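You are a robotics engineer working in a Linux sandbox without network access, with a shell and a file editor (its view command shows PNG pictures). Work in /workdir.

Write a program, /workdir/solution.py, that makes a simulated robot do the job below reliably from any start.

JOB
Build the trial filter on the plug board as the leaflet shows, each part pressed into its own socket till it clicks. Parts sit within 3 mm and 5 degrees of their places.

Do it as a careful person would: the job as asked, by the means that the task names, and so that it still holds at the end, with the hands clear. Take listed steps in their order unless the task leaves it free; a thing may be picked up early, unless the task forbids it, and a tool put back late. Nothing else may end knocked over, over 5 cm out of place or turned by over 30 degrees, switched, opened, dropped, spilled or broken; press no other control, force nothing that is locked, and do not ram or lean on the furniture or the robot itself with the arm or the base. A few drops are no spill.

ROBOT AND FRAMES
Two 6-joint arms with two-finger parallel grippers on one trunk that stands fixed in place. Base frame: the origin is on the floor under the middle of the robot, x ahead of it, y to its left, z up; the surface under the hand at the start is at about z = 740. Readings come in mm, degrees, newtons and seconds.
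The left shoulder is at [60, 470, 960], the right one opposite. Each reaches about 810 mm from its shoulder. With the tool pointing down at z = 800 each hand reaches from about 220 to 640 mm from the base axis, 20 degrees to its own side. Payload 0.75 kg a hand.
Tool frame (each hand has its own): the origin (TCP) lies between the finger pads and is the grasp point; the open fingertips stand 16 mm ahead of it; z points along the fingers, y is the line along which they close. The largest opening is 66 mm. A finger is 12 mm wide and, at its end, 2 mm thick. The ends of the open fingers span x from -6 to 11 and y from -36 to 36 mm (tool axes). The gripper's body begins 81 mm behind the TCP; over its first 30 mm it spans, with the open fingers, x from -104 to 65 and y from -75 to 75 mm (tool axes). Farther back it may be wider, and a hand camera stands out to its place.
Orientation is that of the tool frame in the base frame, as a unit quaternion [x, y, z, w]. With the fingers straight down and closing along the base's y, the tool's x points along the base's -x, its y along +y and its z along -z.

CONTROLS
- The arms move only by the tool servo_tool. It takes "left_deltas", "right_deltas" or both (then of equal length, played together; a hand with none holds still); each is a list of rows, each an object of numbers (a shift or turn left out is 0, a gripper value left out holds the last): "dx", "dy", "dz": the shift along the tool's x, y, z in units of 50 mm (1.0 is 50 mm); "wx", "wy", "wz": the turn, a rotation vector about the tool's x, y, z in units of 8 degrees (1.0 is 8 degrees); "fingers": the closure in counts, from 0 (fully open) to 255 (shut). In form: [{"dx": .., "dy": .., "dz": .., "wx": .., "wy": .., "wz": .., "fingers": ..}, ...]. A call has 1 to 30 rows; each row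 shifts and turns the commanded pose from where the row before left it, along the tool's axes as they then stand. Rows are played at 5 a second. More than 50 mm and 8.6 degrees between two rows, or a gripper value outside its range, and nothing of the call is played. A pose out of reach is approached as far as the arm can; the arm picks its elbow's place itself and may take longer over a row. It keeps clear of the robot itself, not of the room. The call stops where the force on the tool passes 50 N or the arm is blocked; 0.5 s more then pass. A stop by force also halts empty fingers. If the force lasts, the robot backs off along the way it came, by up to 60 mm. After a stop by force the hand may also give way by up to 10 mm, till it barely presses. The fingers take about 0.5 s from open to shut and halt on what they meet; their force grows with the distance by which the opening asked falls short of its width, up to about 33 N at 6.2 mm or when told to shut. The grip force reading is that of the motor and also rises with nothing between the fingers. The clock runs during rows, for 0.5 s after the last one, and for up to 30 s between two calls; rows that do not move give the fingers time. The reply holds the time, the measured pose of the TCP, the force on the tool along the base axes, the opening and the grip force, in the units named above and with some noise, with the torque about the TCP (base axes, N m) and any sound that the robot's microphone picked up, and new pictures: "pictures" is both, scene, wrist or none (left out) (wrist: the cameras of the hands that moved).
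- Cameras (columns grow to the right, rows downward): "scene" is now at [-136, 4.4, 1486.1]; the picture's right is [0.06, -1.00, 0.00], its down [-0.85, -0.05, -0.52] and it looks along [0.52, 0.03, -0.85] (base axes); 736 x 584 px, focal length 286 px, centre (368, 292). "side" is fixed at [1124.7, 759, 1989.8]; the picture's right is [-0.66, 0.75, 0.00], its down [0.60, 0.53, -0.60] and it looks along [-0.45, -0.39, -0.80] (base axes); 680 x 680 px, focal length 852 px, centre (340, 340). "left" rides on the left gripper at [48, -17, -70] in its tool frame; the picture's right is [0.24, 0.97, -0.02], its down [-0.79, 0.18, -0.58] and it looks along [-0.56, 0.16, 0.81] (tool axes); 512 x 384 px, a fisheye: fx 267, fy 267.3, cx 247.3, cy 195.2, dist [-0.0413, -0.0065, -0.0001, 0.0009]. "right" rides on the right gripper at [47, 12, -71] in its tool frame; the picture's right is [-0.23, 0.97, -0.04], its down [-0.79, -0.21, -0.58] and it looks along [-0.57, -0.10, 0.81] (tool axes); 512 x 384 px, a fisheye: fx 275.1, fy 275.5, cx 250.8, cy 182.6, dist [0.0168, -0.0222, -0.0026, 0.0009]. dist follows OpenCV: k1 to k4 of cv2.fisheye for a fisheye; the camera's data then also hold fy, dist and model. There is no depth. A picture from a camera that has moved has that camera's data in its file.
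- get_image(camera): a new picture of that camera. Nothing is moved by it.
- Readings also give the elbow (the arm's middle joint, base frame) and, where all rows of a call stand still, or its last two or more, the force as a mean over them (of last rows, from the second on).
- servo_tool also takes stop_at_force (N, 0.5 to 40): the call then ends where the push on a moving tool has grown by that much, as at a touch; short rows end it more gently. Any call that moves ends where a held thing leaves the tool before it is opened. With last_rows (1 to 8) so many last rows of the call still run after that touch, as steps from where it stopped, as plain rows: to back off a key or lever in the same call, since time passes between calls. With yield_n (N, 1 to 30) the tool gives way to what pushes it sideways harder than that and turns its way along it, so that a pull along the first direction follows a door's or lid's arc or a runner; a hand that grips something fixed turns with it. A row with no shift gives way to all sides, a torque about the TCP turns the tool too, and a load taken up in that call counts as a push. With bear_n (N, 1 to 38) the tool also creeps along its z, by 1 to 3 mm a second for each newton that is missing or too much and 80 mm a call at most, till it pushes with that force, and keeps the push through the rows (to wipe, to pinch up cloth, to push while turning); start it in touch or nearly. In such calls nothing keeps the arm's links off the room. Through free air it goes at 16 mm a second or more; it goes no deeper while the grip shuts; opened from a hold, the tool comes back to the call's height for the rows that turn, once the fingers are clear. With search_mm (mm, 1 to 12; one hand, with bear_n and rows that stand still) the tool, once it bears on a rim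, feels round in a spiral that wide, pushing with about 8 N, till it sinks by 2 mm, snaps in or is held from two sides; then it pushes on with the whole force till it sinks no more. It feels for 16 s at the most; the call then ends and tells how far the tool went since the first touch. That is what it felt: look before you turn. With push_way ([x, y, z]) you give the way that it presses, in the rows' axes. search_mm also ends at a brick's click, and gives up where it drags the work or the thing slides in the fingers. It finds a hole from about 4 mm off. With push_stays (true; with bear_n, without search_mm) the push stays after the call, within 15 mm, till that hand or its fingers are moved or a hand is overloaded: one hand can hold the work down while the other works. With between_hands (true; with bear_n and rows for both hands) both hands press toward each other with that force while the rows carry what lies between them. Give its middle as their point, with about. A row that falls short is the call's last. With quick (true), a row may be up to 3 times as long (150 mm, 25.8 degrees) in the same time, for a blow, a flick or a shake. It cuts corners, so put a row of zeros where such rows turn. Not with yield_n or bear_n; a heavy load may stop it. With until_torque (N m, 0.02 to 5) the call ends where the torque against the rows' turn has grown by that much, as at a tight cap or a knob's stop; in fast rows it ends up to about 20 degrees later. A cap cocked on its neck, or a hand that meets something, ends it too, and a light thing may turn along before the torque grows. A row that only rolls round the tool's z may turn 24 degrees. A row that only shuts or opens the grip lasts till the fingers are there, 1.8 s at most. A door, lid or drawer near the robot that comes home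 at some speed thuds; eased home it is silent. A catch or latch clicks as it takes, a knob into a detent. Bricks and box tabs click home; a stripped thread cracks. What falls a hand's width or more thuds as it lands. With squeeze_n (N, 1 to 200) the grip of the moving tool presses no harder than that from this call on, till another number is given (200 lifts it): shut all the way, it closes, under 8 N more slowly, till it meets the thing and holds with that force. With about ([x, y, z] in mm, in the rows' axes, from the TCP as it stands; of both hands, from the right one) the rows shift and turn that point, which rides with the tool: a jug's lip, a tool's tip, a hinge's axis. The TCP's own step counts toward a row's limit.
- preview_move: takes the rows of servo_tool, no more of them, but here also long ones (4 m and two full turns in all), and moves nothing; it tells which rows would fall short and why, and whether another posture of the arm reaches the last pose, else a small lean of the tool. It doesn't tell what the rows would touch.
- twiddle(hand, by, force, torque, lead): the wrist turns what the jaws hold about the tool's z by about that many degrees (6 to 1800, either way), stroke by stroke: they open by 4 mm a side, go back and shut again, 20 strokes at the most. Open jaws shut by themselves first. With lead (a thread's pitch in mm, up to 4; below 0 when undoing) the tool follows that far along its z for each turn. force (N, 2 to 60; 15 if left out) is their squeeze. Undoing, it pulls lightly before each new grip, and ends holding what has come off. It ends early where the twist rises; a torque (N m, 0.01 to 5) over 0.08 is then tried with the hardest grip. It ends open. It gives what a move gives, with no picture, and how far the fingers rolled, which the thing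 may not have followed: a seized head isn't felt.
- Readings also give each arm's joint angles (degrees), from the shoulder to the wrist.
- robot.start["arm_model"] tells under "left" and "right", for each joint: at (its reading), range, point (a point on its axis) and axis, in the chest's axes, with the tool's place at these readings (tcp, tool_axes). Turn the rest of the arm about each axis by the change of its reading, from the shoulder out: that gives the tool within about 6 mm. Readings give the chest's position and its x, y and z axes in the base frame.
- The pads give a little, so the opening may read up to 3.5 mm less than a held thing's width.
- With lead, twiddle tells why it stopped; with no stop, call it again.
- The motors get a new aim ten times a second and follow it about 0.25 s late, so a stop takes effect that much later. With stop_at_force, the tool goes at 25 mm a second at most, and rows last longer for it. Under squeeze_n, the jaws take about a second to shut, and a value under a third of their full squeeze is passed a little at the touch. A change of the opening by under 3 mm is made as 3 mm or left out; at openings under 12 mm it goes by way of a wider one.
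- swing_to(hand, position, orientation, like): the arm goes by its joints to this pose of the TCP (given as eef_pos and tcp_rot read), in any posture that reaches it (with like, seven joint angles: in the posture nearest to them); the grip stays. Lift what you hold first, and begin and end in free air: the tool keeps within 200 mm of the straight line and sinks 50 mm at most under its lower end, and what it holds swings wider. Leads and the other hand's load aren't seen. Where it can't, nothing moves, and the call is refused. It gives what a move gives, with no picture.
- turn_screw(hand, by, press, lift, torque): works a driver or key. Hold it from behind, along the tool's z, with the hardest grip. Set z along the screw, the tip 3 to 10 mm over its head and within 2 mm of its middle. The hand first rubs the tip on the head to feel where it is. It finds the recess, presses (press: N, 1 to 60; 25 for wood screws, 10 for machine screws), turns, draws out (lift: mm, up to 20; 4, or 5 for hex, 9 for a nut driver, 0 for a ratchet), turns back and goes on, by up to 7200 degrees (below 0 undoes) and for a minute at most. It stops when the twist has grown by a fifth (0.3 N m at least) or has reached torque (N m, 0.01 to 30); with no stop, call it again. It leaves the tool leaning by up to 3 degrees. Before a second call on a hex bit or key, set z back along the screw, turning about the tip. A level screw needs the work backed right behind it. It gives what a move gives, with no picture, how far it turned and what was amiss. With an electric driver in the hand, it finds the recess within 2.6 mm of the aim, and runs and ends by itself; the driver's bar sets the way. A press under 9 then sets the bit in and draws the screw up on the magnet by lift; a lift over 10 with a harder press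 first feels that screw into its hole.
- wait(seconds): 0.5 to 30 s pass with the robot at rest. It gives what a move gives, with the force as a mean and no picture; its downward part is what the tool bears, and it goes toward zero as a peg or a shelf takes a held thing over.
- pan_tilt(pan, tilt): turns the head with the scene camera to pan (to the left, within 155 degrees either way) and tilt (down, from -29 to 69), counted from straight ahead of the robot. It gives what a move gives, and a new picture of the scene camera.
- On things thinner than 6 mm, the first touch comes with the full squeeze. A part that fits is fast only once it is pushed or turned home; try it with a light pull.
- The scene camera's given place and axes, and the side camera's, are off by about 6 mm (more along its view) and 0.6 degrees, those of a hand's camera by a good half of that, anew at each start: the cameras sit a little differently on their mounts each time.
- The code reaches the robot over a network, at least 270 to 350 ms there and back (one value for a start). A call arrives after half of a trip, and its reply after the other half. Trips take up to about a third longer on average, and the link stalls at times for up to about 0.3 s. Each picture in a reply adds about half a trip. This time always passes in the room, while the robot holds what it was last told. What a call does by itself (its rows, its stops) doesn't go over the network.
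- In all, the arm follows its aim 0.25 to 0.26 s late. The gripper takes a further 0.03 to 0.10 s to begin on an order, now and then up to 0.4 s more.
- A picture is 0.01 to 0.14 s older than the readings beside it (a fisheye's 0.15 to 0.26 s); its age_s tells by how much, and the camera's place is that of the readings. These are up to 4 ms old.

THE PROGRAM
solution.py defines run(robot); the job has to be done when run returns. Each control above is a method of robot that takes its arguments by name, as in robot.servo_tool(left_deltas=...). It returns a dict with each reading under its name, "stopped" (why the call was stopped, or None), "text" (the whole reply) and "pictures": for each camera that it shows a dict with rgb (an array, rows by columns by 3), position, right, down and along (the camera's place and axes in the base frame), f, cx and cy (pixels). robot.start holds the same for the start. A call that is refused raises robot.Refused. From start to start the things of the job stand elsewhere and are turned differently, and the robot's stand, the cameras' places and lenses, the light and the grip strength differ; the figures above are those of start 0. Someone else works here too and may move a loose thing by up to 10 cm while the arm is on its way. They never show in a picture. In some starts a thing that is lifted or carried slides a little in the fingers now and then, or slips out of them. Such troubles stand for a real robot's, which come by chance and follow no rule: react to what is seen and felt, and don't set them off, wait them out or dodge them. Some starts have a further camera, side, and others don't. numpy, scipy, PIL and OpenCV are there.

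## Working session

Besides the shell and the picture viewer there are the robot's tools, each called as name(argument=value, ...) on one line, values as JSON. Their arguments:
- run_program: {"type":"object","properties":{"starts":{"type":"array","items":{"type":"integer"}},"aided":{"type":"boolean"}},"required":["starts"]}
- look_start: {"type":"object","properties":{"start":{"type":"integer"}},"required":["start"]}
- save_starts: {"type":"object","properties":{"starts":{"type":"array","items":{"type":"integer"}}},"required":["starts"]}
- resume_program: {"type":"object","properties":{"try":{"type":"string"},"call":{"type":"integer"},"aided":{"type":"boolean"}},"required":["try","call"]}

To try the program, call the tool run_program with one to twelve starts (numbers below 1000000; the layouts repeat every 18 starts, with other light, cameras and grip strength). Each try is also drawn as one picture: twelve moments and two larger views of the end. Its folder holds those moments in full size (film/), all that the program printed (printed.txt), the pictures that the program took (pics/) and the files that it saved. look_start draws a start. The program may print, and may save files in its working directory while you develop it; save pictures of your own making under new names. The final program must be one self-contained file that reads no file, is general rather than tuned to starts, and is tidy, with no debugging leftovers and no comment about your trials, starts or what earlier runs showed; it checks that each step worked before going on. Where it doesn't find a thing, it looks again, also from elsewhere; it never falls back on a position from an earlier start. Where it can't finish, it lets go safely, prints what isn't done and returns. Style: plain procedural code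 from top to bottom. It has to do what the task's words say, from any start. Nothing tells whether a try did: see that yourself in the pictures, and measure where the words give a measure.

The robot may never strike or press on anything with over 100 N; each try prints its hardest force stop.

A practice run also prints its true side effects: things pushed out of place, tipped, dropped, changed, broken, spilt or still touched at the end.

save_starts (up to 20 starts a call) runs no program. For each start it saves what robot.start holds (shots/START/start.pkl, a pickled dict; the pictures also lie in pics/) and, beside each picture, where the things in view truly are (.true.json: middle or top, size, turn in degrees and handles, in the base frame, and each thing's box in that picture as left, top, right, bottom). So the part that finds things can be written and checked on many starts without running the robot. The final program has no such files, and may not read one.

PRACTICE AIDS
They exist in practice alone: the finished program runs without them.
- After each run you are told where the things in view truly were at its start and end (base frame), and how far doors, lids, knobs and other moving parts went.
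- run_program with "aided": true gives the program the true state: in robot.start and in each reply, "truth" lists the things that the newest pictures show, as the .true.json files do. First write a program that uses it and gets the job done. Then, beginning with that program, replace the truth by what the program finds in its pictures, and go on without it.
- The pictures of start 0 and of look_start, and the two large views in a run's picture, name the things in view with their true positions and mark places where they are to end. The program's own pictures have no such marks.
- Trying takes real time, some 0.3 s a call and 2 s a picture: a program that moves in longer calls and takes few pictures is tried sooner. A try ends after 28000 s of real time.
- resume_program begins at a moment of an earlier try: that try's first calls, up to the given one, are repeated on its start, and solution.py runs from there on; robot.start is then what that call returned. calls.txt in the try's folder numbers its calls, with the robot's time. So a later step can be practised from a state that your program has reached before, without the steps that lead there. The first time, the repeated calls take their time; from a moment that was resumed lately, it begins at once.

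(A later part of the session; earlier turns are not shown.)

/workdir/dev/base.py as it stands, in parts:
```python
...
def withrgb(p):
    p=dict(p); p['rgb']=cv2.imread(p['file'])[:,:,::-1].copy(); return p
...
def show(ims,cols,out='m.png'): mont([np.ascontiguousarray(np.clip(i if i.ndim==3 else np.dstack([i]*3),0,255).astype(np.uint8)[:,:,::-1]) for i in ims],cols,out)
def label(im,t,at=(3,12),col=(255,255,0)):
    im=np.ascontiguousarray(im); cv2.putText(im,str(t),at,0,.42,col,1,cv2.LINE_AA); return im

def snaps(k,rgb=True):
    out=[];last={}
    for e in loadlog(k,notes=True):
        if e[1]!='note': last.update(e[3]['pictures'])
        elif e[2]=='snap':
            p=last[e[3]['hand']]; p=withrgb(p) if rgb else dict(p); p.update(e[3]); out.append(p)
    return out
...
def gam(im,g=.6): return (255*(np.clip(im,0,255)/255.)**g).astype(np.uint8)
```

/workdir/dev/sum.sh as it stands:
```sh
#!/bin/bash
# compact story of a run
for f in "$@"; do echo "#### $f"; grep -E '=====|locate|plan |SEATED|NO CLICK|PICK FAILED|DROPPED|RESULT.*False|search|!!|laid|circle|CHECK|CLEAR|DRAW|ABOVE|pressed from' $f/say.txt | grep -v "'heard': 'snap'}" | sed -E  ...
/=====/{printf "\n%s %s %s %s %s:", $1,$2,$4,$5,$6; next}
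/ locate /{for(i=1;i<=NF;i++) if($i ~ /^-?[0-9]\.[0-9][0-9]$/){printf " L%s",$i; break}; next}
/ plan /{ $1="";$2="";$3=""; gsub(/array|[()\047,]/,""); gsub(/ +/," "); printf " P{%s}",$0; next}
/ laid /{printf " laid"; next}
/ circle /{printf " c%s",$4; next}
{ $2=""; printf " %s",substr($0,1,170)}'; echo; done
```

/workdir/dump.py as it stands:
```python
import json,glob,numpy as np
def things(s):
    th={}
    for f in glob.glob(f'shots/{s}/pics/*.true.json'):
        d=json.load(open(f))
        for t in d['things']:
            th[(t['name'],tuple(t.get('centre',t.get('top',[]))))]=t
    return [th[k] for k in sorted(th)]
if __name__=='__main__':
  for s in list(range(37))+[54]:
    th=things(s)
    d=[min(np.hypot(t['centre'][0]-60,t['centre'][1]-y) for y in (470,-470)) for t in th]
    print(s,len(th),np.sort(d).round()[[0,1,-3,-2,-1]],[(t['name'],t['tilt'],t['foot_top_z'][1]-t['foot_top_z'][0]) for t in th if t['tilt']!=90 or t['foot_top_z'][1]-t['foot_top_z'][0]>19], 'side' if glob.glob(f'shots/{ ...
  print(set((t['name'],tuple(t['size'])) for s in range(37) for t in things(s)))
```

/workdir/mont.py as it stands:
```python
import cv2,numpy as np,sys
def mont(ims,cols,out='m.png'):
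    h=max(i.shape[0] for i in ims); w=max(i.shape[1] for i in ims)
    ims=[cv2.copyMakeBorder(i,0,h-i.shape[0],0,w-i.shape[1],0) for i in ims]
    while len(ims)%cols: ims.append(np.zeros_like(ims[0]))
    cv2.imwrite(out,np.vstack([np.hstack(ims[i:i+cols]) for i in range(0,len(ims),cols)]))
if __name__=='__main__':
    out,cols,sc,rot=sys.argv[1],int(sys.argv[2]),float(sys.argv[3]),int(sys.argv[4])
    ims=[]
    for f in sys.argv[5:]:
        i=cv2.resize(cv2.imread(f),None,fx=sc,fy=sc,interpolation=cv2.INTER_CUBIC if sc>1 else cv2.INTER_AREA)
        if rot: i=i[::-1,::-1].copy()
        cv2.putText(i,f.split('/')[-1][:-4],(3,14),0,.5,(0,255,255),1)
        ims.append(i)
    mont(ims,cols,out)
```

run_program(starts=[15,16,19,21,22,24,25,54,26,29])

```text
start 15: the program ran to its end; ended at 1568 s after 644 calls; force stops 0; side effects: none; picture: runs/020_start15/film.png
truly, at the start (base frame, mm): fuse plug middle [293.0, -169.0, 751.0], turned 125.0 degrees; large choke middle [722.0, -200.0, 751.0], turned 111.0 degrees; small choke middle [446.0, 320.0, 753.0], turned -64.0 degrees; line link middle [610.0, 520.0, 751.0], turned 41.0 degrees; neutral link middle [627.0, -164.0, 751.0], turned -29.0 degrees; large choke middle [300.0, 463.0, 751.0], turned 2.0 degrees; small choke middle [307.0, 140.0, 751.0], turned -21.0 degrees; neutral link middle [376.0, -382.0, 751.0], turned 138.0 degrees; earth link middle [491.0, 497.0, 751.0], turned -83.0 degrees; ferrite plug middle [302.0, -343.0, 751.0], turned -180.0 degrees; earth link middle [399.0, 562.0, 751.0], turned -132.0 degrees; earth link middle [608.0, 255.0, 751.0], turned -22.0 degrees; varistor plug middle [382.0, -185.0, 751.0], turned 168.0 degrees; resistor plug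 middle [614.0, 40.0, 751.0], turned 61.0 degrees; film capacitor middle [678.0, -322.0, 751.0], turned 119.0 degrees; film capacitor middle [712.0, 412.0, 751.0], turned -173.0 degrees
truly, at the end (base frame, mm): fuse plug middle [553.0, 248.0, 774.0], turned 90.0 degrees; large choke middle [421.0, 129.0, 786.0], turned 90.0 degrees; small choke middle [421.0, 9.0, 781.0], turned 90.0 degrees; line link middle [553.0, -111.0, 776.0], turned 90.0 degrees; neutral link middle [421.0, -112.0, 776.0], turned 90.0 degrees; large choke middle [553.0, 129.0, 786.0], turned 90.0 degrees; small choke middle [553.0, 9.0, 781.0], turned 90.0 degrees; neutral link middle [421.0, 249.0, 775.0], turned -90.0 degrees; earth link middle [375.0, -112.0, 775.0], turned 90.0 degrees; ferrite plug middle [375.0, 128.0, 777.0], turned 90.0 degrees; earth link middle [375.0, 248.0, 775.0], turned -90.0 degrees; earth link middle [375.0, 9.0, 775.0], turned 90.0 degrees; varistor plug middle [487.0, 212.0, 781.0], turned 0.0 degrees; resistor plug middle [487.0, 164.0, 773.0], turned 0.0 degrees; film capacitor middle [487.0, -28.0, 780.0], turned 180.0 degrees; film capacitor middle [487.0, 92.0, 780.0], turned 0.0 degrees
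calls 644 pics 105 real 1542s cpu 101s

start 16: the program ran to its end; ended at 2581 s after 1029 calls; force stops 0; side effects: none; picture: runs/020_start16/film.png
truly, at the start (base frame, mm): fuse plug middle [451.0, -403.0, 751.0], turned -120.0 degrees; large choke middle [358.0, -370.0, 751.0], turned 79.0 degrees; small choke middle [240.0, 343.0, 751.0], turned 58.0 degrees; line link middle [626.0, 570.0, 751.0], turned -91.0 degrees; neutral link middle [657.0, -184.0, 751.0], turned 54.0 degrees; large choke middle [501.0, 556.0, 751.0], turned -135.0 degrees; small choke middle [376.0, 607.0, 751.0], turned -121.0 degrees; neutral link middle [520.0, -410.0, 751.0], turned 33.0 degrees; earth link middle [252.0, 428.0, 751.0], turned -45.0 degrees; ferrite plug middle [260.0, -130.0, 751.0], turned -16.0 degrees; earth link middle [245.0, 520.0, 751.0], turned -156.0 degrees; earth link middle [244.0, 474.0, 751.0], turned 125.0 degrees; varistor plug middle [554.0, -310.0, 751.0], turned 154.0 degrees; resistor plug middle [617.0, 381.0, 751.0], turned -161.0 degrees; film capacitor middle [239.0, -21.0, 751.0], turned -31.0 degrees; film capacitor middle [619.0, 455.0, 751.0], turned 92.0 degrees
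truly, at the end (base frame, mm): fuse plug middle [495.0, 280.0, 773.0], turned 90.0 degrees; large choke middle [362.0, 161.0, 785.0], turned 90.0 degrees; small choke middle [361.0, 41.0, 781.0], turned 90.0 degrees; line link middle [492.0, -80.0, 775.0], turned 90.0 degrees; neutral link middle [360.0, -79.0, 775.0], turned 90.0 degrees; large choke middle [494.0, 160.0, 785.0], turned 90.0 degrees; small choke middle [493.0, 41.0, 781.0], turned 90.0 degrees; neutral link middle [363.0, 281.0, 775.0], turned -90.0 degrees; earth link middle [309.0, -31.0, 777.0], turned 45.0 degrees; ferrite plug middle [367.0, -22.0, 777.0], turned -140.0 degrees; earth link middle [315.0, 42.0, 775.0], turned -90.0 degrees; earth link middle [317.0, 281.0, 775.0], turned -90.0 degrees; varistor plug middle [428.0, 245.0, 781.0], turned 0.0 degrees; resistor plug middle [428.0, 196.0, 773.0], turned 0.0 degrees; film capacitor middle [428.0, 125.0, 779.0], turned 0.0 degrees; film capacitor middle [427.0, 5.0, 779.0], turned 0.0 degrees
Not done: the ferrite of step 3 isn't in its socket at (-60, -112) mm on the board.
Not done: the earth link of step 3 isn't in its socket at (180, -112) mm on the board.
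calls 1029 pics 223 real 2495s cpu 240s

start 19: the program ran to its end; ended at 1841 s after 728 calls; force stops 0; side effects: none; picture: runs/020_start19/film.png
truly, at the start (base frame, mm): fuse plug middle [522.0, -448.0, 756.0], turned 65.0 degrees; large choke middle [693.0, -242.0, 756.0], turned -5.0 degrees; small choke middle [680.0, 361.0, 756.0], turned 72.0 degrees; line link middle [604.0, 51.0, 756.0], turned 78.0 degrees; neutral link middle [333.0, -251.0, 756.0], turned -164.0 degrees; large choke middle [560.0, 247.0, 756.0], turned -10.0 degrees; small choke middle [526.0, 440.0, 756.0], turned -133.0 degrees; neutral link middle [372.0, -306.0, 775.0], turned -174.0 degrees; earth link middle [591.0, 330.0, 756.0], turned 123.0 degrees; ferrite plug middle [612.0, -146.0, 756.0], turned -71.0 degrees; earth link middle [354.0, 504.0, 756.0], turned -119.0 degrees; earth link middle [298.0, 260.0, 756.0], turned 84.0 degrees; varistor plug middle [604.0, -62.0, 756.0], turned -84.0 degrees; resistor plug middle [420.0, 481.0, 756.0], turned 5.0 degrees; film capacitor middle [287.0, -311.0, 756.0], turned 11.0 degrees; film capacitor middle [233.0, 285.0, 756.0], turned 167.0 degrees
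truly, at the end (base frame, mm): fuse plug middle [490.0, 198.0, 778.0], turned 96.0 degrees; large choke middle [372.0, 65.0, 790.0], turned 96.0 degrees; small choke middle [515.0, -41.0, 786.0], turned 96.0 degrees; line link middle [528.0, -161.0, 780.0], turned 96.0 degrees; neutral link middle [359.0, 184.0, 780.0], turned -84.0 degrees; large choke middle [503.0, 78.0, 790.0], turned 96.0 degrees; small choke middle [384.0, -54.0, 786.0], turned 96.0 degrees; neutral link middle [396.0, -174.0, 780.0], turned 96.0 degrees; earth link middle [351.0, -179.0, 780.0], turned -84.0 degrees; ferrite plug middle [326.0, 60.0, 781.0], turned 96.0 degrees; earth link middle [313.0, 180.0, 780.0], turned -84.0 degrees; earth link middle [338.0, -60.0, 780.0], turned 96.0 degrees; varistor plug middle [428.0, 155.0, 786.0], turned 6.0 degrees; resistor plug middle [433.0, 107.0, 779.0], turned 6.0 degrees; film capacitor middle [453.0, -84.0, 785.0], turned -174.0 degrees; film capacitor middle [441.0, 36.0, 785.0], turned 6.0 degrees
calls 728 pics 133 real 1821s cpu 124s

start 21: the program ran to its end; ended at 1840 s after 735 calls; force stops 0; side effects: none; picture: runs/020_start21/film.png
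truly, at the start (base frame, mm): fuse plug middle [280.0, -262.0, 758.0], turned 177.0 degrees; large choke middle [458.0, -400.0, 758.0], turned 99.0 degrees; small choke middle [295.0, 222.0, 758.0], turned -47.0 degrees; line link middle [295.0, 288.0, 758.0], turned -17.0 degrees; neutral link middle [651.0, -264.0, 758.0], turned 147.0 degrees; large choke middle [285.0, 412.0, 758.0], turned -156.0 degrees; small choke middle [300.0, 154.0, 758.0], turned 161.0 degrees; neutral link middle [621.0, -422.0, 758.0], turned 13.0 degrees; earth link middle [605.0, 216.0, 758.0], turned -120.0 degrees; ferrite plug middle [298.0, -40.0, 758.0], turned -8.0 degrees; earth link middle [332.0, 505.0, 758.0], turned 37.0 degrees; earth link middle [726.0, 273.0, 758.0], turned 66.0 degrees; varistor plug middle [412.0, -235.0, 758.0], turned 74.0 degrees; resistor plug middle [700.0, 406.0, 758.0], turned -102.0 degrees; film capacitor middle [296.0, -126.0, 758.0], turned 11.0 degrees; film capacitor middle [528.0, 279.0, 758.0], turned -94.0 degrees
truly, at the end (base frame, mm): fuse plug middle [536.0, 210.0, 780.0], turned 89.0 degrees; large choke middle [401.0, 92.0, 792.0], turned 89.0 degrees; small choke middle [531.0, -31.0, 788.0], turned 89.0 degrees; line link middle [529.0, -151.0, 782.0], turned 89.0 degrees; neutral link middle [397.0, -148.0, 782.0], turned 89.0 degrees; large choke middle [533.0, 90.0, 792.0], turned 89.0 degrees; small choke middle [399.0, -28.0, 788.0], turned 89.0 degrees; neutral link middle [404.0, 212.0, 782.0], turned 89.0 degrees; earth link middle [351.0, -147.0, 782.0], turned 89.0 degrees; ferrite plug middle [355.0, 93.0, 783.0], turned 89.0 degrees; earth link middle [358.0, 212.0, 783.0], turned 89.0 degrees; earth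 link middle [812.0, 263.0, 758.0], turned 71.0 degrees; varistor plug middle [469.0, 175.0, 788.0], turned -1.0 degrees; resistor plug middle [468.0, 126.0, 781.0], turned -1.0 degrees; film capacitor middle [465.0, -65.0, 788.0], turned 179.0 degrees; film capacitor middle [466.0, 55.0, 786.0], turned -1.0 degrees
Not done: the earth link of step 3 isn't in its socket at (60, -112) mm on the board.
calls 735 pics 171 real 1794s cpu 121s

start 22: the program ran to its end; ended at 1567 s after 610 calls; force stops 0; side effects: none; picture: runs/020_start22/film.png
truly, at the start (base frame, mm): fuse plug middle [403.0, -298.0, 756.0], turned -140.0 degrees; large choke middle [213.0, -245.0, 753.0], turned -102.0 degrees; small choke middle [682.0, 400.0, 753.0], turned -83.0 degrees; line link middle [652.0, 184.0, 753.0], turned 13.0 degrees; neutral link middle [240.0, -321.0, 753.0], turned -160.0 degrees; large choke middle [388.0, 212.0, 753.0], turned -105.0 degrees; small choke middle [645.0, 332.0, 753.0], turned 120.0 degrees; neutral link middle [312.0, -297.0, 753.0], turned 17.0 degrees; earth link middle [289.0, 412.0, 753.0], turned -148.0 degrees; ferrite plug middle [441.0, -542.0, 753.0], turned -125.0 degrees; earth link middle [254.0, 186.0, 753.0], turned -92.0 degrees; earth link middle [480.0, 211.0, 753.0], turned -73.0 degrees; varistor plug middle [428.0, -484.0, 753.0], turned -13.0 degrees; resistor plug middle [400.0, 399.0, 753.0], turned 103.0 degrees; film capacitor middle [617.0, -433.0, 753.0], turned -11.0 degrees; film capacitor middle [235.0, 131.0, 753.0], turned -95.0 degrees
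truly, at the end (base frame, mm): fuse plug middle [497.0, 129.0, 775.0], turned 88.0 degrees; large choke middle [492.0, 9.0, 788.0], turned 88.0 degrees; small choke middle [356.0, -107.0, 784.0], turned 88.0 degrees; line link middle [484.0, -232.0, 777.0], turned 88.0 degrees; neutral link middle [365.0, 133.0, 777.0], turned 88.0 degrees; large choke middle [360.0, 13.0, 787.0], turned 88.0 degrees; small choke middle [488.0, -112.0, 784.0], turned 88.0 degrees; neutral link middle [352.0, -227.0, 777.0], turned -92.0 degrees; earth link middle [319.0, 135.0, 777.0], turned 88.0 degrees; ferrite plug middle [315.0, 14.0, 778.0], turned 88.0 degrees; earth link middle [310.0, -106.0, 777.0], turned 88.0 degrees; earth link middle [306.0, -226.0, 777.0], turned -92.0 degrees; varistor plug middle [429.0, 95.0, 783.0], turned 178.0 degrees; resistor plug middle [427.0, 47.0, 776.0], turned -2.0 degrees; film capacitor middle [421.0, -145.0, 781.0], turned 178.0 degrees; film capacitor middle [425.0, -25.0, 781.0], turned -2.0 degrees
calls 610 pics 102 real 1535s cpu 102s

start 24: the program ran to its end; ended at 1484 s after 611 calls; force stops 0; side effects: none; picture: runs/020_start24/film.png
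truly, at the start (base frame, mm): fuse plug middle [310.0, -81.0, 748.0], turned -175.0 degrees; large choke middle [279.0, -234.0, 748.0], turned 115.0 degrees; small choke middle [428.0, 577.0, 748.0], turned 112.0 degrees; line link middle [519.0, 597.0, 748.0], turned 26.0 degrees; neutral link middle [601.0, -375.0, 748.0], turned 107.0 degrees; large choke middle [557.0, 375.0, 748.0], turned -111.0 degrees; small choke middle [319.0, 83.0, 748.0], turned 25.0 degrees; neutral link middle [313.0, -148.0, 748.0], turned 134.0 degrees; earth link middle [380.0, 376.0, 748.0], turned 62.0 degrees; ferrite plug middle [530.0, -323.0, 748.0], turned -85.0 degrees; earth link middle [607.0, 552.0, 748.0], turned -72.0 degrees; earth link middle [717.0, 400.0, 748.0], turned -107.0 degrees; varistor plug middle [704.0, -193.0, 748.0], turned -128.0 degrees; resistor plug middle [620.0, 265.0, 748.0], turned 76.0 degrees; film capacitor middle [451.0, -343.0, 748.0], turned 45.0 degrees; film capacitor middle [306.0, 283.0, 748.0], turned 106.0 degrees
truly, at the end (base frame, mm): fuse plug middle [558.0, 296.0, 771.0], turned 89.0 degrees; large choke middle [557.0, 176.0, 783.0], turned 89.0 degrees; small choke middle [556.0, 56.0, 779.0], turned 89.0 degrees; line link middle [554.0, -65.0, 773.0], turned 89.0 degrees; neutral link middle [426.0, 297.0, 773.0], turned -91.0 degrees; large choke middle [425.0, 177.0, 783.0], turned 89.0 degrees; small choke middle [424.0, 57.0, 779.0], turned 89.0 degrees; neutral link middle [422.0, -64.0, 773.0], turned 89.0 degrees; earth link middle [376.0, -63.0, 773.0], turned 89.0 degrees; ferrite plug middle [379.0, 177.0, 774.0], turned 89.0 degrees; earth link middle [378.0, 58.0, 773.0], turned 89.0 degrees; earth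 link middle [380.0, 297.0, 773.0], turned 89.0 degrees; varistor plug middle [491.0, 260.0, 779.0], turned -1.0 degrees; resistor plug middle [491.0, 212.0, 771.0], turned -1.0 degrees; film capacitor middle [489.0, 20.0, 777.0], turned 179.0 degrees; film capacitor middle [490.0, 140.0, 777.0], turned -1.0 degrees
calls 611 pics 94 real 1415s cpu 84s

start 25: the program ran to its end; ended at 1963 s after 813 calls; force stops 0; side effects: none; picture: runs/020_start25/film.png
truly, at the start (base frame, mm): fuse plug middle [310.0, -272.0, 754.0], turned 164.0 degrees; large choke middle [285.0, -138.0, 754.0], turned -158.0 degrees; small choke middle [285.0, 499.0, 754.0], turned 62.0 degrees; line link middle [721.0, 304.0, 754.0], turned -8.0 degrees; neutral link middle [438.0, -421.0, 754.0], turned -12.0 degrees; large choke middle [382.0, 483.0, 754.0], turned -124.0 degrees; small choke middle [255.0, 326.0, 754.0], turned 177.0 degrees; neutral link middle [372.0, -201.0, 754.0], turned 74.0 degrees; earth link middle [708.0, 425.0, 754.0], turned -171.0 degrees; ferrite plug middle [356.0, -377.0, 754.0], turned -170.0 degrees; earth link middle [561.0, 509.0, 754.0], turned -37.0 degrees; earth link middle [468.0, 561.0, 754.0], turned 87.0 degrees; varistor plug middle [486.0, -196.0, 754.0], turned -126.0 degrees; resistor plug middle [261.0, 408.0, 754.0], turned 114.0 degrees; film capacitor middle [302.0, -5.0, 754.0], turned -162.0 degrees; film capacitor middle [632.0, 298.0, 754.0], turned -61.0 degrees
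truly, at the end (base frame, mm): fuse plug middle [518.0, 245.0, 777.0], turned 94.0 degrees; large choke middle [395.0, 116.0, 789.0], turned 94.0 degrees; small choke middle [535.0, 5.0, 785.0], turned 94.0 degrees; line link middle [543.0, -115.0, 779.0], turned 94.0 degrees; neutral link middle [387.0, 235.0, 778.0], turned -86.0 degrees; large choke middle [527.0, 125.0, 789.0], turned 94.0 degrees; small choke middle [403.0, -4.0, 784.0], turned 94.0 degrees; neutral link middle [411.0, -124.0, 779.0], turned 94.0 degrees; earth link middle [357.0, -7.0, 778.0], turned 94.0 degrees; ferrite plug middle [349.0, 113.0, 779.0], turned 94.0 degrees; earth link middle [366.0, -127.0, 778.0], turned 94.0 degrees; earth link middle [341.0, 232.0, 779.0], turned -86.0 degrees; varistor plug middle [455.0, 204.0, 784.0], turned 4.0 degrees; resistor plug middle [458.0, 156.0, 777.0], turned 4.0 degrees; film capacitor middle [463.0, 84.0, 783.0], turned 4.0 degrees; film capacitor middle [471.0, -35.0, 783.0], turned 4.0 degrees
calls 813 pics 121 real 1943s cpu 116s

start 54: the program ran to its end; ended at 1465 s after 588 calls; force stops 0; side effects: none; picture: runs/020_start54/film.png
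truly, at the start (base frame, mm): fuse plug middle [323.0, -105.0, 749.0], turned -90.0 degrees; large choke middle [481.0, -290.0, 749.0], turned -82.0 degrees; small choke middle [334.0, 402.0, 749.0], turned 122.0 degrees; line link middle [243.0, 550.0, 749.0], turned 3.0 degrees; neutral link middle [638.0, -251.0, 749.0], turned -30.0 degrees; large choke middle [635.0, 494.0, 749.0], turned 34.0 degrees; small choke middle [468.0, 473.0, 774.0], turned -179.0 degrees; neutral link middle [257.0, -1.0, 749.0], turned -14.0 degrees; earth link middle [693.0, 383.0, 749.0], turned 128.0 degrees; ferrite plug middle [557.0, -108.0, 749.0], turned 38.0 degrees; earth link middle [275.0, 193.0, 749.0], turned 151.0 degrees; earth link middle [416.0, 619.0, 749.0], turned -162.0 degrees; varistor plug middle [573.0, 91.0, 749.0], turned 155.0 degrees; resistor plug middle [311.0, 626.0, 749.0], turned 89.0 degrees; film capacitor middle [501.0, -101.0, 749.0], turned -108.0 degrees; film capacitor middle [483.0, 404.0, 749.0], turned -11.0 degrees
truly, at the end (base frame, mm): fuse plug middle [515.0, 329.0, 772.0], turned 90.0 degrees; large choke middle [383.0, 209.0, 783.0], turned -90.0 degrees; small choke middle [383.0, 88.0, 779.0], turned 90.0 degrees; line link middle [515.0, -32.0, 773.0], turned 90.0 degrees; neutral link middle [383.0, 328.0, 773.0], turned -90.0 degrees; large choke middle [515.0, 208.0, 783.0], turned 90.0 degrees; small choke middle [515.0, 88.0, 779.0], turned -90.0 degrees; neutral link middle [383.0, -31.0, 773.0], turned 90.0 degrees; earth link middle [337.0, -32.0, 773.0], turned 90.0 degrees; ferrite plug middle [337.0, 209.0, 774.0], turned 90.0 degrees; earth link middle [337.0, 89.0, 773.0], turned 90.0 degrees; earth link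 middle [337.0, 328.0, 773.0], turned -90.0 degrees; varistor plug middle [449.0, 292.0, 779.0], turned 0.0 degrees; resistor plug middle [449.0, 244.0, 771.0], turned 0.0 degrees; film capacitor middle [449.0, 172.0, 778.0], turned 0.0 degrees; film capacitor middle [449.0, 52.0, 778.0], turned 0.0 degrees
calls 588 pics 97 real 1454s cpu 99s

start 26: the program ran to its end; ended at 1556 s after 661 calls; force stops 0; side effects: none; picture: runs/020_start26/film.png
truly, at the start (base frame, mm): fuse plug middle [769.0, -426.0, 757.0], turned 152.0 degrees; large choke middle [502.0, -525.0, 757.0], turned -16.0 degrees; small choke middle [344.0, 60.0, 757.0], turned 149.0 degrees; line link middle [722.0, 325.0, 757.0], turned 169.0 degrees; neutral link middle [302.0, -255.0, 757.0], turned -72.0 degrees; large choke middle [479.0, 475.0, 757.0], turned -109.0 degrees; small choke middle [429.0, 240.0, 757.0], turned -117.0 degrees; neutral link middle [395.0, -462.0, 757.0], turned 49.0 degrees; earth link middle [349.0, 329.0, 757.0], turned 93.0 degrees; ferrite plug middle [303.0, -129.0, 757.0], turned -65.0 degrees; earth link middle [329.0, 145.0, 757.0], turned -8.0 degrees; earth link middle [641.0, 51.0, 757.0], turned 145.0 degrees; varistor plug middle [632.0, -104.0, 757.0], turned -3.0 degrees; resistor plug middle [342.0, 245.0, 757.0], turned -141.0 degrees; film capacitor middle [392.0, -275.0, 757.0], turned 64.0 degrees; film capacitor middle [529.0, 225.0, 759.0], turned 45.0 degrees
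truly, at the end (base frame, mm): fuse plug middle [584.0, 146.0, 780.0], turned 85.0 degrees; large choke middle [442.0, 38.0, 792.0], turned 85.0 degrees; small choke middle [564.0, -93.0, 788.0], turned 85.0 degrees; line link middle [554.0, -213.0, 781.0], turned 85.0 degrees; neutral link middle [452.0, 157.0, 781.0], turned 85.0 degrees; large choke middle [574.0, 27.0, 792.0], turned 85.0 degrees; small choke middle [432.0, -82.0, 787.0], turned 85.0 degrees; neutral link middle [422.0, -202.0, 781.0], turned 85.0 degrees; earth link middle [376.0, -198.0, 782.0], turned 85.0 degrees; ferrite plug middle [396.0, 41.0, 782.0], turned 85.0 degrees; earth link middle [406.0, 161.0, 782.0], turned 85.0 degrees; earth link middle [386.0, -78.0, 782.0], turned 85.0 degrees; varistor plug middle [515.0, 116.0, 787.0], turned -5.0 degrees; resistor plug middle [511.0, 68.0, 780.0], turned -5.0 degrees; film capacitor middle [505.0, -4.0, 786.0], turned -5.0 degrees; film capacitor middle [495.0, -123.0, 787.0], turned 175.0 degrees
calls 661 pics 97 real 1528s cpu 92s

start 29: the program ran to its end; ended at 1551 s after 644 calls; force stops 0; side effects: none; picture: runs/020_start29/film.png
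truly, at the start (base frame, mm): fuse plug middle [726.0, -377.0, 757.0], turned 135.0 degrees; large choke middle [572.0, -483.0, 757.0], turned 18.0 degrees; small choke middle [236.0, 303.0, 757.0], turned -178.0 degrees; line link middle [287.0, 92.0, 757.0], turned -159.0 degrees; neutral link middle [382.0, -474.0, 757.0], turned -49.0 degrees; large choke middle [614.0, 177.0, 757.0], turned -112.0 degrees; small choke middle [705.0, 286.0, 757.0], turned 59.0 degrees; neutral link middle [636.0, -463.0, 757.0], turned -41.0 degrees; earth link middle [624.0, 326.0, 757.0], turned -120.0 degrees; ferrite plug middle [299.0, -166.0, 757.0], turned 141.0 degrees; earth link middle [261.0, 164.0, 757.0], turned -79.0 degrees; earth link middle [463.0, 252.0, 757.0], turned -62.0 degrees; varistor plug middle [719.0, -282.0, 757.0], turned 12.0 degrees; resistor plug middle [289.0, 16.0, 757.0], turned -44.0 degrees; film capacitor middle [593.0, -266.0, 757.0], turned -84.0 degrees; film capacitor middle [368.0, 432.0, 757.0], turned 28.0 degrees
truly, at the end (base frame, mm): fuse plug middle [520.0, 174.0, 779.0], turned 97.0 degrees; large choke middle [403.0, 39.0, 791.0], turned 97.0 degrees; small choke middle [418.0, -80.0, 787.0], turned 97.0 degrees; line link middle [564.0, -184.0, 781.0], turned 97.0 degrees; neutral link middle [389.0, 158.0, 781.0], turned 97.0 degrees; large choke middle [534.0, 55.0, 791.0], turned 97.0 degrees; small choke middle [549.0, -65.0, 787.0], turned 97.0 degrees; neutral link middle [432.0, -200.0, 782.0], turned 97.0 degrees; earth link middle [387.0, -205.0, 781.0], turned 97.0 degrees; ferrite plug middle [358.0, 33.0, 782.0], turned 97.0 degrees; earth link middle [372.0, -86.0, 781.0], turned 97.0 degrees; earth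 link middle [343.0, 153.0, 781.0], turned 97.0 degrees; varistor plug middle [458.0, 130.0, 787.0], turned 7.0 degrees; resistor plug middle [464.0, 83.0, 779.0], turned 7.0 degrees; film capacitor middle [473.0, 11.0, 786.0], turned 7.0 degrees; film capacitor middle [487.0, -108.0, 786.0], turned -173.0 degrees
calls 644 pics 102 real 1519s cpu 100s
```

```bash
cd /workdir; dev/sum.sh runs/020_start16 | cut -c1-2500
```

```text
#### runs/020_start16

[41 131s] 0 fuse : L0.77 P{ right 46 46 0.1 1.0 [140. 9.]} [48  PICK FAILED [50  search fuse 0.48 [466.6 69. -8. ] [53  search inspect fuse 0.79 (array([460.3, 72.9, -16.6]), array([-0., 1., -0.])) P{ right 45 46 0.1 1.0 [122. -21.]} laid L0.63 P{ left 70 46 0.2 0.4 False} [83  SEATED
[83 253s] 1 large choke: L0.75 P{ left 68 46 0.2 0.4 False} [100  SEATED
[100 297s] 2 small choke: L0.87 P{ left 68 46 0.3 0.5 False} [119  SEATED
[119 344s] 3 line link: L0.81 P{ left 47 46 0.1 0.8 [ -4. -16.]} laid L0.70 P{ right 72 46 0.2 0.3 False} [164  SEATED
[164 439s] 5 large choke: L0.71 P{ right 46 46 0.1 0.9 [102. -21.]} laid L0.66 P{ left 72 46 0.2 0.3 False} [193  SEATED
[193 517s] 4 neutral link: L0.84 P{ right 46 46 0.1 0.9 [104. -16.]} laid L0.77 P{ left 72 46 0.2 0.3 False} [223  SEATED
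[223 593s] 6 small choke: L0.86 P{ left 54 46 0.1 1.0 [102. -21.]} laid L0.79 P{ right 72 46 0.2 0.3 False} [253  SEATED
[253 669s] 7 neutral link: L0.85 P{ right 468 36 1.7 2.6 [173. -48.]} laid L0.71 P{ right 70 46 0.3 0.3 False} [285  SEATED
[285 744s] 19 1 nF: L0.76 P{ right 457 42 2.1 3.1 [ 126. -114.]} laid L0.83 P{ left 68 46 0.2 0.4 False} [316  SEATED
[316 812s] 18 1 nF: L0.83 P{ right 454 42 2.2 3.6 [ 126. -114.]} laid L0.83 P{ left 68 46 0.3 1.0 False} [340  SEATED
[340 876s] 17 4.7 nF: L0.61 P{ right 44 46 0.1 1.0 [128. -94.]} laid L0.66 P{ left 68 46 0.2 0.4 False} [370  SEATED
[370 952s] 16 4.7 nF: L0.67 P{ left 24 46 0.8 2.4 [-114. -114.]} laid L0.67 P{ left 68 46 0.2 0.9 False} [401  SEATED
[401 1025s] 15 film capacitor: L0.69 P{ left 46 46 0.1 0.9 [-128. -104.]} laid L0.72 P{ left 72 46 0.2 0.3 False} [435  SEATED
[435 1098s] 14 film capacitor: L0.72 P{ left 27 46 0.4 1.3 [-128. -104.]} laid L0.67 P{ left 72 46 0.2 0.3 False} [465  SEATED
[465 1166s] 13 resistor : L0.84 P{ left 66 46 0.4 0.7 False} c1.50 [490  SEATED
[490 1222s] 12 varistor : L0.86 P{ right 450 52 2.1 3.0 [ 149. -110.]} laid L0.93 P{ left 66 46 0.2 0.5 False} [527  SEATED
[527 1309s] 9 ferrite : L0.61 P{ right 41 46 1.2 2.3 [126. -84.]} laid L0.39 P{ None} [540  search ferrite 0.36 [ 4.3 -105.1 17. ] [543  search inspect ferrite 0.33 (array([ 1.9, -91.4, 17. ]), array([ 1., -0., 0.])) [544  search ferrite 0.46 [-245. 31.4 8.5] [547  search inspect ferrite 0.34 (array([-246.7, 44.8, -12.8]), array([ 1. , 0.2, -0.1])) [548  search ferrite 0.41 [-212.1 106.9 -16.5] [551  search inspect ferrite 0.22 (array([-209.9, 79.1, -10.7]), array([-0.3, 0.7, 0.7])) [551  CHECK survey again [571  CHECK survey again L0.24 P{ None} [593  search ferrite 0.00 False [594  search ferrite 0.00 False [595  search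 ferrite 0.28 [-346.7 -159.5 -16.5] [598  search inspect ferrite 0.20 (array([-369.4, -143.8, -1.6]), array([ 0.9, 0.1, -0.3])) [598  RESULT 9 False
[598 1592s] 10 earth link: L0.78 P{ left 27 46 0.4 1.3 [-132. -101.]} laid L0.84 P{ left 72 46 0.2 0.3 False} [622  SEATED
[622 1654s] 8 earth link: L0.78 P{ left 54 46 0.4 1.3 [-132. -101.]} laid L0.85 P{ left 72 46 0.2 0.3 False} c1.50 c3 [660  SEATED
[660 1741s] 11 earth link: L0.84 P{ left 445 40 1.6 2.5 [ 130. -118.]} laid L0.58 P{ right 68 46 0.2 0.4 False} [677  PICK FAILED [679  search earth link 0.67 [ 131.6 -126.1 8.5] [682  search inspect earth link 0.68 (array([ 131.4, -126.2, 8.4]), array([ 0., 1., -0.])) P{ right 45 46 0.1 0.9 [ 130. -118.]} [687  PICK FAILED [689  search earth link 0.65 [ 131.5 -126.4 8.5] [692  search inspect earth link 0.68 (array([ 131.6, -126.1, 8.4]), array([-0., 1., -0.])) P{ right 46 46 0.1 0.9 [ 130. -118.]} laid L0.75 P{ right 46 46 0.1 0.9 [ 130. -118.]} laid L0.63 P{ right 46 46 0.1 0.9 [ 130. -118.]} laid L0.68 P{ right 46 46 0.1 0.9 [ 130. -118.]} laid L0.68 P{ right 46 46 0.1 0.9 [ 130. -118.]} laid L0.74 P{ right 46 46 0.1 0.9 [ 130. -118.]} laid L0.72 P{ right 46 46 0.1 0.9 [ 130. -118.]} laid L0.65 P{ right 46 46 0.1 0.9 [ 130. -118.]} laid L0.70 P{ right 46 46 0.1 0.9 [ 130. -118.]} laid L0.70 P{ right 46 46 0.1 0.9 [ 130. -118.]} laid L0.72 P{ right 46 46 0.1 0.9 [ 130. -118.]} laid [825  RESULT 11 False
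[825 2097s] 9 ferrite : [825  CHECK survey again [844  CHECK survey again [864  RESULT 9 False
[864 2233s] 11 earth link: L0.64 P{ right 46 46 0.1 0.9 [ 130. -118.]} laid L0.68 P{ right 46 46 0.1 0.9 [ 130. -118.]} laid L0.69 P{ right 46 46 0.1 0.9 [ 130. -118.]} laid L0.69 P{ right 46 46 0.1 0.9 [ 130. -118.]} laid L0.64 P{ right 46 46 0.1 0.9 [ 130. -118.]} laid L0.65 P{ right 46 46 0.1 0.9 [ 130. -118.]} laid L0.69 P{ right 46 46 0.1 0.9 [ 130. -118.]} laid L0.74 P{ right 46 46 0.1 0.9 [ 130. -118.]} laid L0.68 P{ right 46 46 0.1 0.9 [ 130. -118.]} laid L0.71 P{ right 46 46 0.1 0.9 [ 130. -118.]} laid L0.71 P{ right 46 46 0.1 0.9 [ 130. -118.]} laid L0.68 P{ right 46 46 0.1 0.9 [ 130. -118.]} laid L0.67 P{ right 46 46 0.1 0.9 [ 130. -118.]} laid L0.72 P{ right 46 46 0.1 0.9 [ 130. -118.]} laid [1027  RESULT 11 False
```

```bash
cd /workdir; dev/sum.sh runs/020_start{15,19,21,22,24,25,54,26,29} | grep -E '####|NO CLICK|FAILED|DROPPED|search|CHECK|CLEAR|!!|DRAW|ABOVE' | cut -c1-1500
```

```text
#### runs/020_start15
[149 392s] 5 large choke: L0.68 P{ right 26 46 0.4 1.3 [184. -82.]} laid L0.66 P{ left 72 46 0.2 0.3 False} [173  NO CLICK 1.26 [174  DRAW 6 [-0.2 -0.1 2. ] [175  DRAW 12 [ 0.1 -0.1 3. ] [176  DRAW 18 [ 0.1 -0. 3.3] [177  DRAW 24 [0.6 0. 4.3] [182  ABOVE [ 0.6 2. 13.7] 30.80 [-10.4 -9.5 16.3] [186  pressed from above 5.14 30.80 True [191  search inspect large choke 0.56 (array([-59.9, -66.5, -0.1]), array([ 0., -0., 1.])) [191  NOT SEATED [192  search large choke 0.51 [-60. -66.3 -0. ] [195  search inspect large choke 0.59 (array([-60.1, -66.4, -0.1]), array([ 0., -0., 1.])) P{ left 103 46 0.1 0.1 False} [199  !! {'stopped': 'stopped in row 5 (left hand): the arm was blocked; the commanded pose is now the measured one'} [201  !! {'heard': 'pop'} [210  SEATED
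#### runs/020_start19
[142 408s] 3 line link: L0.79 P{ left 33 42 1.9 2.7 [-104. -16.]} [152  PICK FAILED [154  search line link 0.76 [-24.1 157.9 -16.5] [157  search inspect line link 0.81 (array([-24.1, 158.4, -16.8]), array([ 0., 1., -0.])) P{ left 32 42 2.7 3.5 [-104. -16.]} [166  PICK FAILED [168  search line link 0.74 [-23.9 158.4 -16.5] [171  search inspect line link 0.77 (array([-24. , 157.6, -16.7]), array([ 0., 1., -0.])) P{ left 33 42 2.7 3.5 [-104. -16.]} [174  PICK FAILED [176  search line link 0.75 [-23.8 157.9 -16.5] [179  search inspect line link 0.79 (array([-23.6, 158.2, -16.7]), array([ 0., 1., -0.])) P{ left 573 34 2.7 3.6 [-104. -16.]} [184  PICK FAILED [186  search line link 0.74 [-21.9 160.2 -16.5] [189  search inspect line link 0.80 (array([-21.7, 160.7, -16.7]), array([ 0., 1., -0.])) P{ left 32 42 3.5 4.4 [-104. -16.]} [198  PICK FAILED [200  search line link 0.73 [-21.6 160.5 -16.5] [203  search inspect line link 0.79 (array([-21.7, 159.9, -16.7]), array([ 0., 1., -0.])) P{ left 573 34 3.7 4.6 [-104. -16.]} laid L0.72 P{ right 72 46 0.2 0.3 False} [236  SEATED
[236 630s] 6 small choke: L0.88 P{ left 68 40 1.4 1.6 False} [242  PICK FAILED [244  search small choke 0.83 [-408. 135. -16.5] [247  search inspect small choke 0.85 (array([-408.5, 134.7, -16.8]), array([ 0., 1., -0.])) P{ left 63 40 1.2 2.1 [ 20. -21.]} laid L0.77 P{ left 72 46 0.2 0.3 False} [263  PICK FAILED [265  search small choke 0.77 [ 22.3 -16.3 8.5] [268  search inspect small choke 0.78 (array([ 22.1, -16.7, 8.4]), array([-0., 1., -0.])) P{ right 46 46 0.1 0.9 [ 82. -21.]} laid L0.81 P{ left 72 46 0.2 0.3 False} [300  SEATED
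[439 1130s] 17 4.7 nF: L0.78 P{ right 46 46 0.1 1.0 [126. -84.]} [446  PICK FAILED [448  search 4.7 nF capacitor 0.75 [ 472.3 -166.9 -16.5] [451  search inspect 4.7 nF capacitor 0.79 (array([ 472.4, -166.6, -16.7]), array([ 0., 1., -0.])) P{ right 46 46 0.1 1.0 [126. -84.]} laid L0.64 P{ left 72 46 0.2 0.4 False} [478  SEATED
#### runs/020_start21
[473 1146s] 13 resistor : L0.79 P{ left 64 46 0.3 0.8 False} [497  NO CLICK 2.50 [501  ABOVE [ 0.2 -0.9 3. ] 21.80 [-1.1 -1.9 3. ] [504  pressed from above 1.51 21.80 True [506  SEATED
[575 1378s] 8 earth link: L0.90 P{ left 64 46 0.2 0.5 False} [590  NO CLICK 1.35 [591  DRAW 6 [0.5 0.2 1.4] [592  DRAW 12 [0.5 0.2 1.6] [593  DRAW 18 [0.7 0.3 1.9] [594  DRAW 24 [0.6 0.4 2.7] [600  ABOVE [0.1 1.6 3.2] 21.80 [-2. -1.9 4. ] [603  pressed from above 1.31 21.80 True [605  SEATED
[637 1522s] 10 earth link: L0.87 P{ left 27 46 0.3 1.3 [ 10. -98.]} [649  PICK FAILED [651  search earth link 0.00 False [652  search earth link 0.00 False [653  search earth link 0.00 False [653  CHECK survey again [673  CHECK survey again [693  RESULT 10 False
[693 1692s] 10 earth link: [693  CHECK survey again [713  CHECK survey again [733  RESULT 10 False
#### runs/020_start22
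[41 130s] 0 fuse : L0.69 P{ right 35 40 1.2 2.0 [ 62. -21.]} [47  PICK FAILED [49  search fuse 0.62 [255. -7.5 -16.5] [52  search inspect fuse 0.67 (array([253. , -8.7, -15.3]), array([-0.1, 1. , 0.3])) P{ right 40 40 1.1 1.9 [ 42. -21.]} laid L0.63 P{ left 72 46 0.2 0.3 False} [79  SEATED
#### runs/020_start24
#### runs/020_start25
[168 460s] 6 small choke: L0.90 P{ left 43 42 1.1 1.9 [ 18. -81.]} [176  PICK FAILED [178  search small choke 0.81 [-205.9 -170.7 -16.5] [181  search inspect small choke 0.87 (array([-206.4, -170.3, -16.7]), array([ 0., 1., -0.])) P{ left 35 40 0.7 1.6 [-144. -82.]} laid L0.85 P{ left 72 46 0.2 0.3 False} [204  SEATED
[584 1442s] 8 earth link: L0.71 P{ left 64 46 0.3 0.8 False} c1.50 c3 laid [614  search earth link 0.72 [125.8 -80.6 8.5] [617  search inspect earth link 0.79 (array([125.7, -80.6, 8.4]), array([ 0., 1., -0.])) P{ left 72 46 0.2 0.3 False} c1.50 c3 c1.50 c3 c1.50 c3 c1.50 c3 c1.50 c3 c1.50 c3 laid [676  search earth link 0.75 [125.8 -78.3 8.5] [680  search inspect earth link 0.67 (array([125.5, -79.3, 8.3]), array([-0., 1., -0.])) P{ left 72 46 0.2 0.3 False} c1.50 c3 [708  SEATED
#### runs/020_start54
#### runs/020_start26
#### runs/020_start29
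[306 776s] 17 4.7 nF: L0.00 P{ None} [308  search 4.7 nF capacitor 0.37 [ 510.2 -132.8 -8. ] [311  search inspect 4.7 nF capacitor 0.71 (array([ 495.5, -160.6, -16.7]), array([ 0., 1., -0.])) P{ right 46 46 0.1 0.9 [ 126. -102.]} laid L0.69 P{ left 74 46 0.3 0.4 False} c1.50 [337  SEATED
```

```bash
cd /workdir; cat dev/seg.sh dev/v2.py; dev/seg.sh runs/020_start16 527 545; dev/seg.sh runs/020_start21 637 654
```

```text
#!/bin/bash
# seg.sh runs/X from to
awk -v a=$2 -v b=$3 '{n=substr($1,2)+0; if(n>=a&&n<=b) print}' $1/say.txt | grep -v -E 'settle|snap |look ' | sed -E 's/^\[([0-9]+) [0-9]+s\]/\1/; s/array//g; s/ +/ /g' | cut -c1-220
from fits import *
# usage: RUN START calls...
k=(int(sys.argv[1]),int(sys.argv[2])); want=set(map(int,sys.argv[3:])); ims=[]
for p,f in fits(k):
    if p['call'] in want and f['frame'] is not None: ims.append(crop(withrgb(p),f['kind'],[f['frame']],size=330,span=55,text=f"{p['call']} {f['what']} {f['score']:.2f}"))
show(ims,4)
527 SEATED
527 ===== 9 ferrite
529 locate ferrite 0.61 [ -17.6 5.5 0. 0.1 -0.1 -178.6]
529 plan ('right', 41, 46, 1.2, 2.3, ([126., -84.]))
531 reached [-0.1 -2.1 0.6] [-0.4 0.4 2.4]
532 shut 34.40 34.00 [-0.4 -2.3 0.2]
535 laid [-1.9 -1.9 3.2]
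539 locate ferrite 0.39 [-1.9 0.7 -0. 0. 0. 1.1]
539 plan None
540 search ferrite 0.36 [ 4.3 -105.1 17. ]
543 search inspect ferrite 0.33 (([ 1.9, -91.4, 17. ]), ([ 1., -0., 0.]))
544 search ferrite 0.46 [-245. 31.4 8.5]
637 SEATED
637 ===== 10 earth link
639 locate earth link 0.87 [-0.3 -0.3 -0. -0. 0. -0.7]
639 plan ('left', 27, 46, 0.3, 1.3, ([ 10., -98.]))
647 reached [-0.9 0. -0.8] [-1.7 -5.5 2.3]
648 shut 0.00 34.00 [-2.6 1.6 -0.2]
649 PICK FAILED
651 search earth link 0.00 False
652 search earth link 0.00 False
653 search earth link 0.00 False
653 CHECK survey again
```

```bash
cd /workdir/dev; cat fits.py; cat > w1.py <<'E'
from base import *
# usage: RUN START calls... : whole pictures
k=(int(sys.argv[1]),int(sys.argv[2])); want=set(map(int,sys.argv[3:]))
ims=[label(gam(withrgb(p)['rgb'],.8),p['call']) for p in snaps(k,rgb=False) if p['call'] in want]
show(ims,min(3,len(ims)))
E
python w1.py 20 16 529 539 540 544; cp ../m.png ../m1.png; python w1.py 20 21 639 651 652 653
```

```text
from t17 import *
def fits(k,what=None):
    out=[];last={};cur=None
    for e in loadlog(k,notes=True):
        if e[1]!='note': last.update(e[3]['pictures'])
        elif e[2]=='snap': cur=dict(last[e[3]['hand']],**e[3])
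        elif e[2]=='fit' and what in (None,e[3]['what']): out.append((cur,dict(e[3],run=k)))
    return out
def ready(p):
    p=withrgb(p); develop(SimpleNamespace(mat=p['jobmat']),p); return p
def crop(p,kind,frames,size=300,span=42,text=''):
    v=inverse(p['pose']); m=apply(v,middle_of(kind,frames[0])); c=project(p,m); k=size/(2*span*p['f']/np.linalg.norm(m))
    im=cv2.warpAffine(gam(p['rgb'],.7),np.array([[k,0,size/2-k*c[0]],[0,k,size/2-k*c[1]]]),(size,size),flags=cv2.INTER_CUBIC)
    for F,col in zip(frames,((255,0,0),(0,255,255),(255,255,0))):
        for q in (project(p,apply(v@F,outline(kind,inverse(v@F)[:3,3])[0]))-c)*k+size/2: cv2.circle(im,tuple(np.round(q*8).astype(int).tolist()),9,col,-1,cv2.LINE_AA,3)
    return label(im,text)
if __name__=='__main__':
    ims=[]
    for s in sys.argv[3:]:
        for p,f in fits((int(sys.argv[1]),int(s)),sys.argv[2]):
            ims.append(crop(withrgb(p),f['kind'],[f['frame']],text=f"{s}:{p['call']} {f['score']:.2f}"))
    show(ims[:24],6)
```

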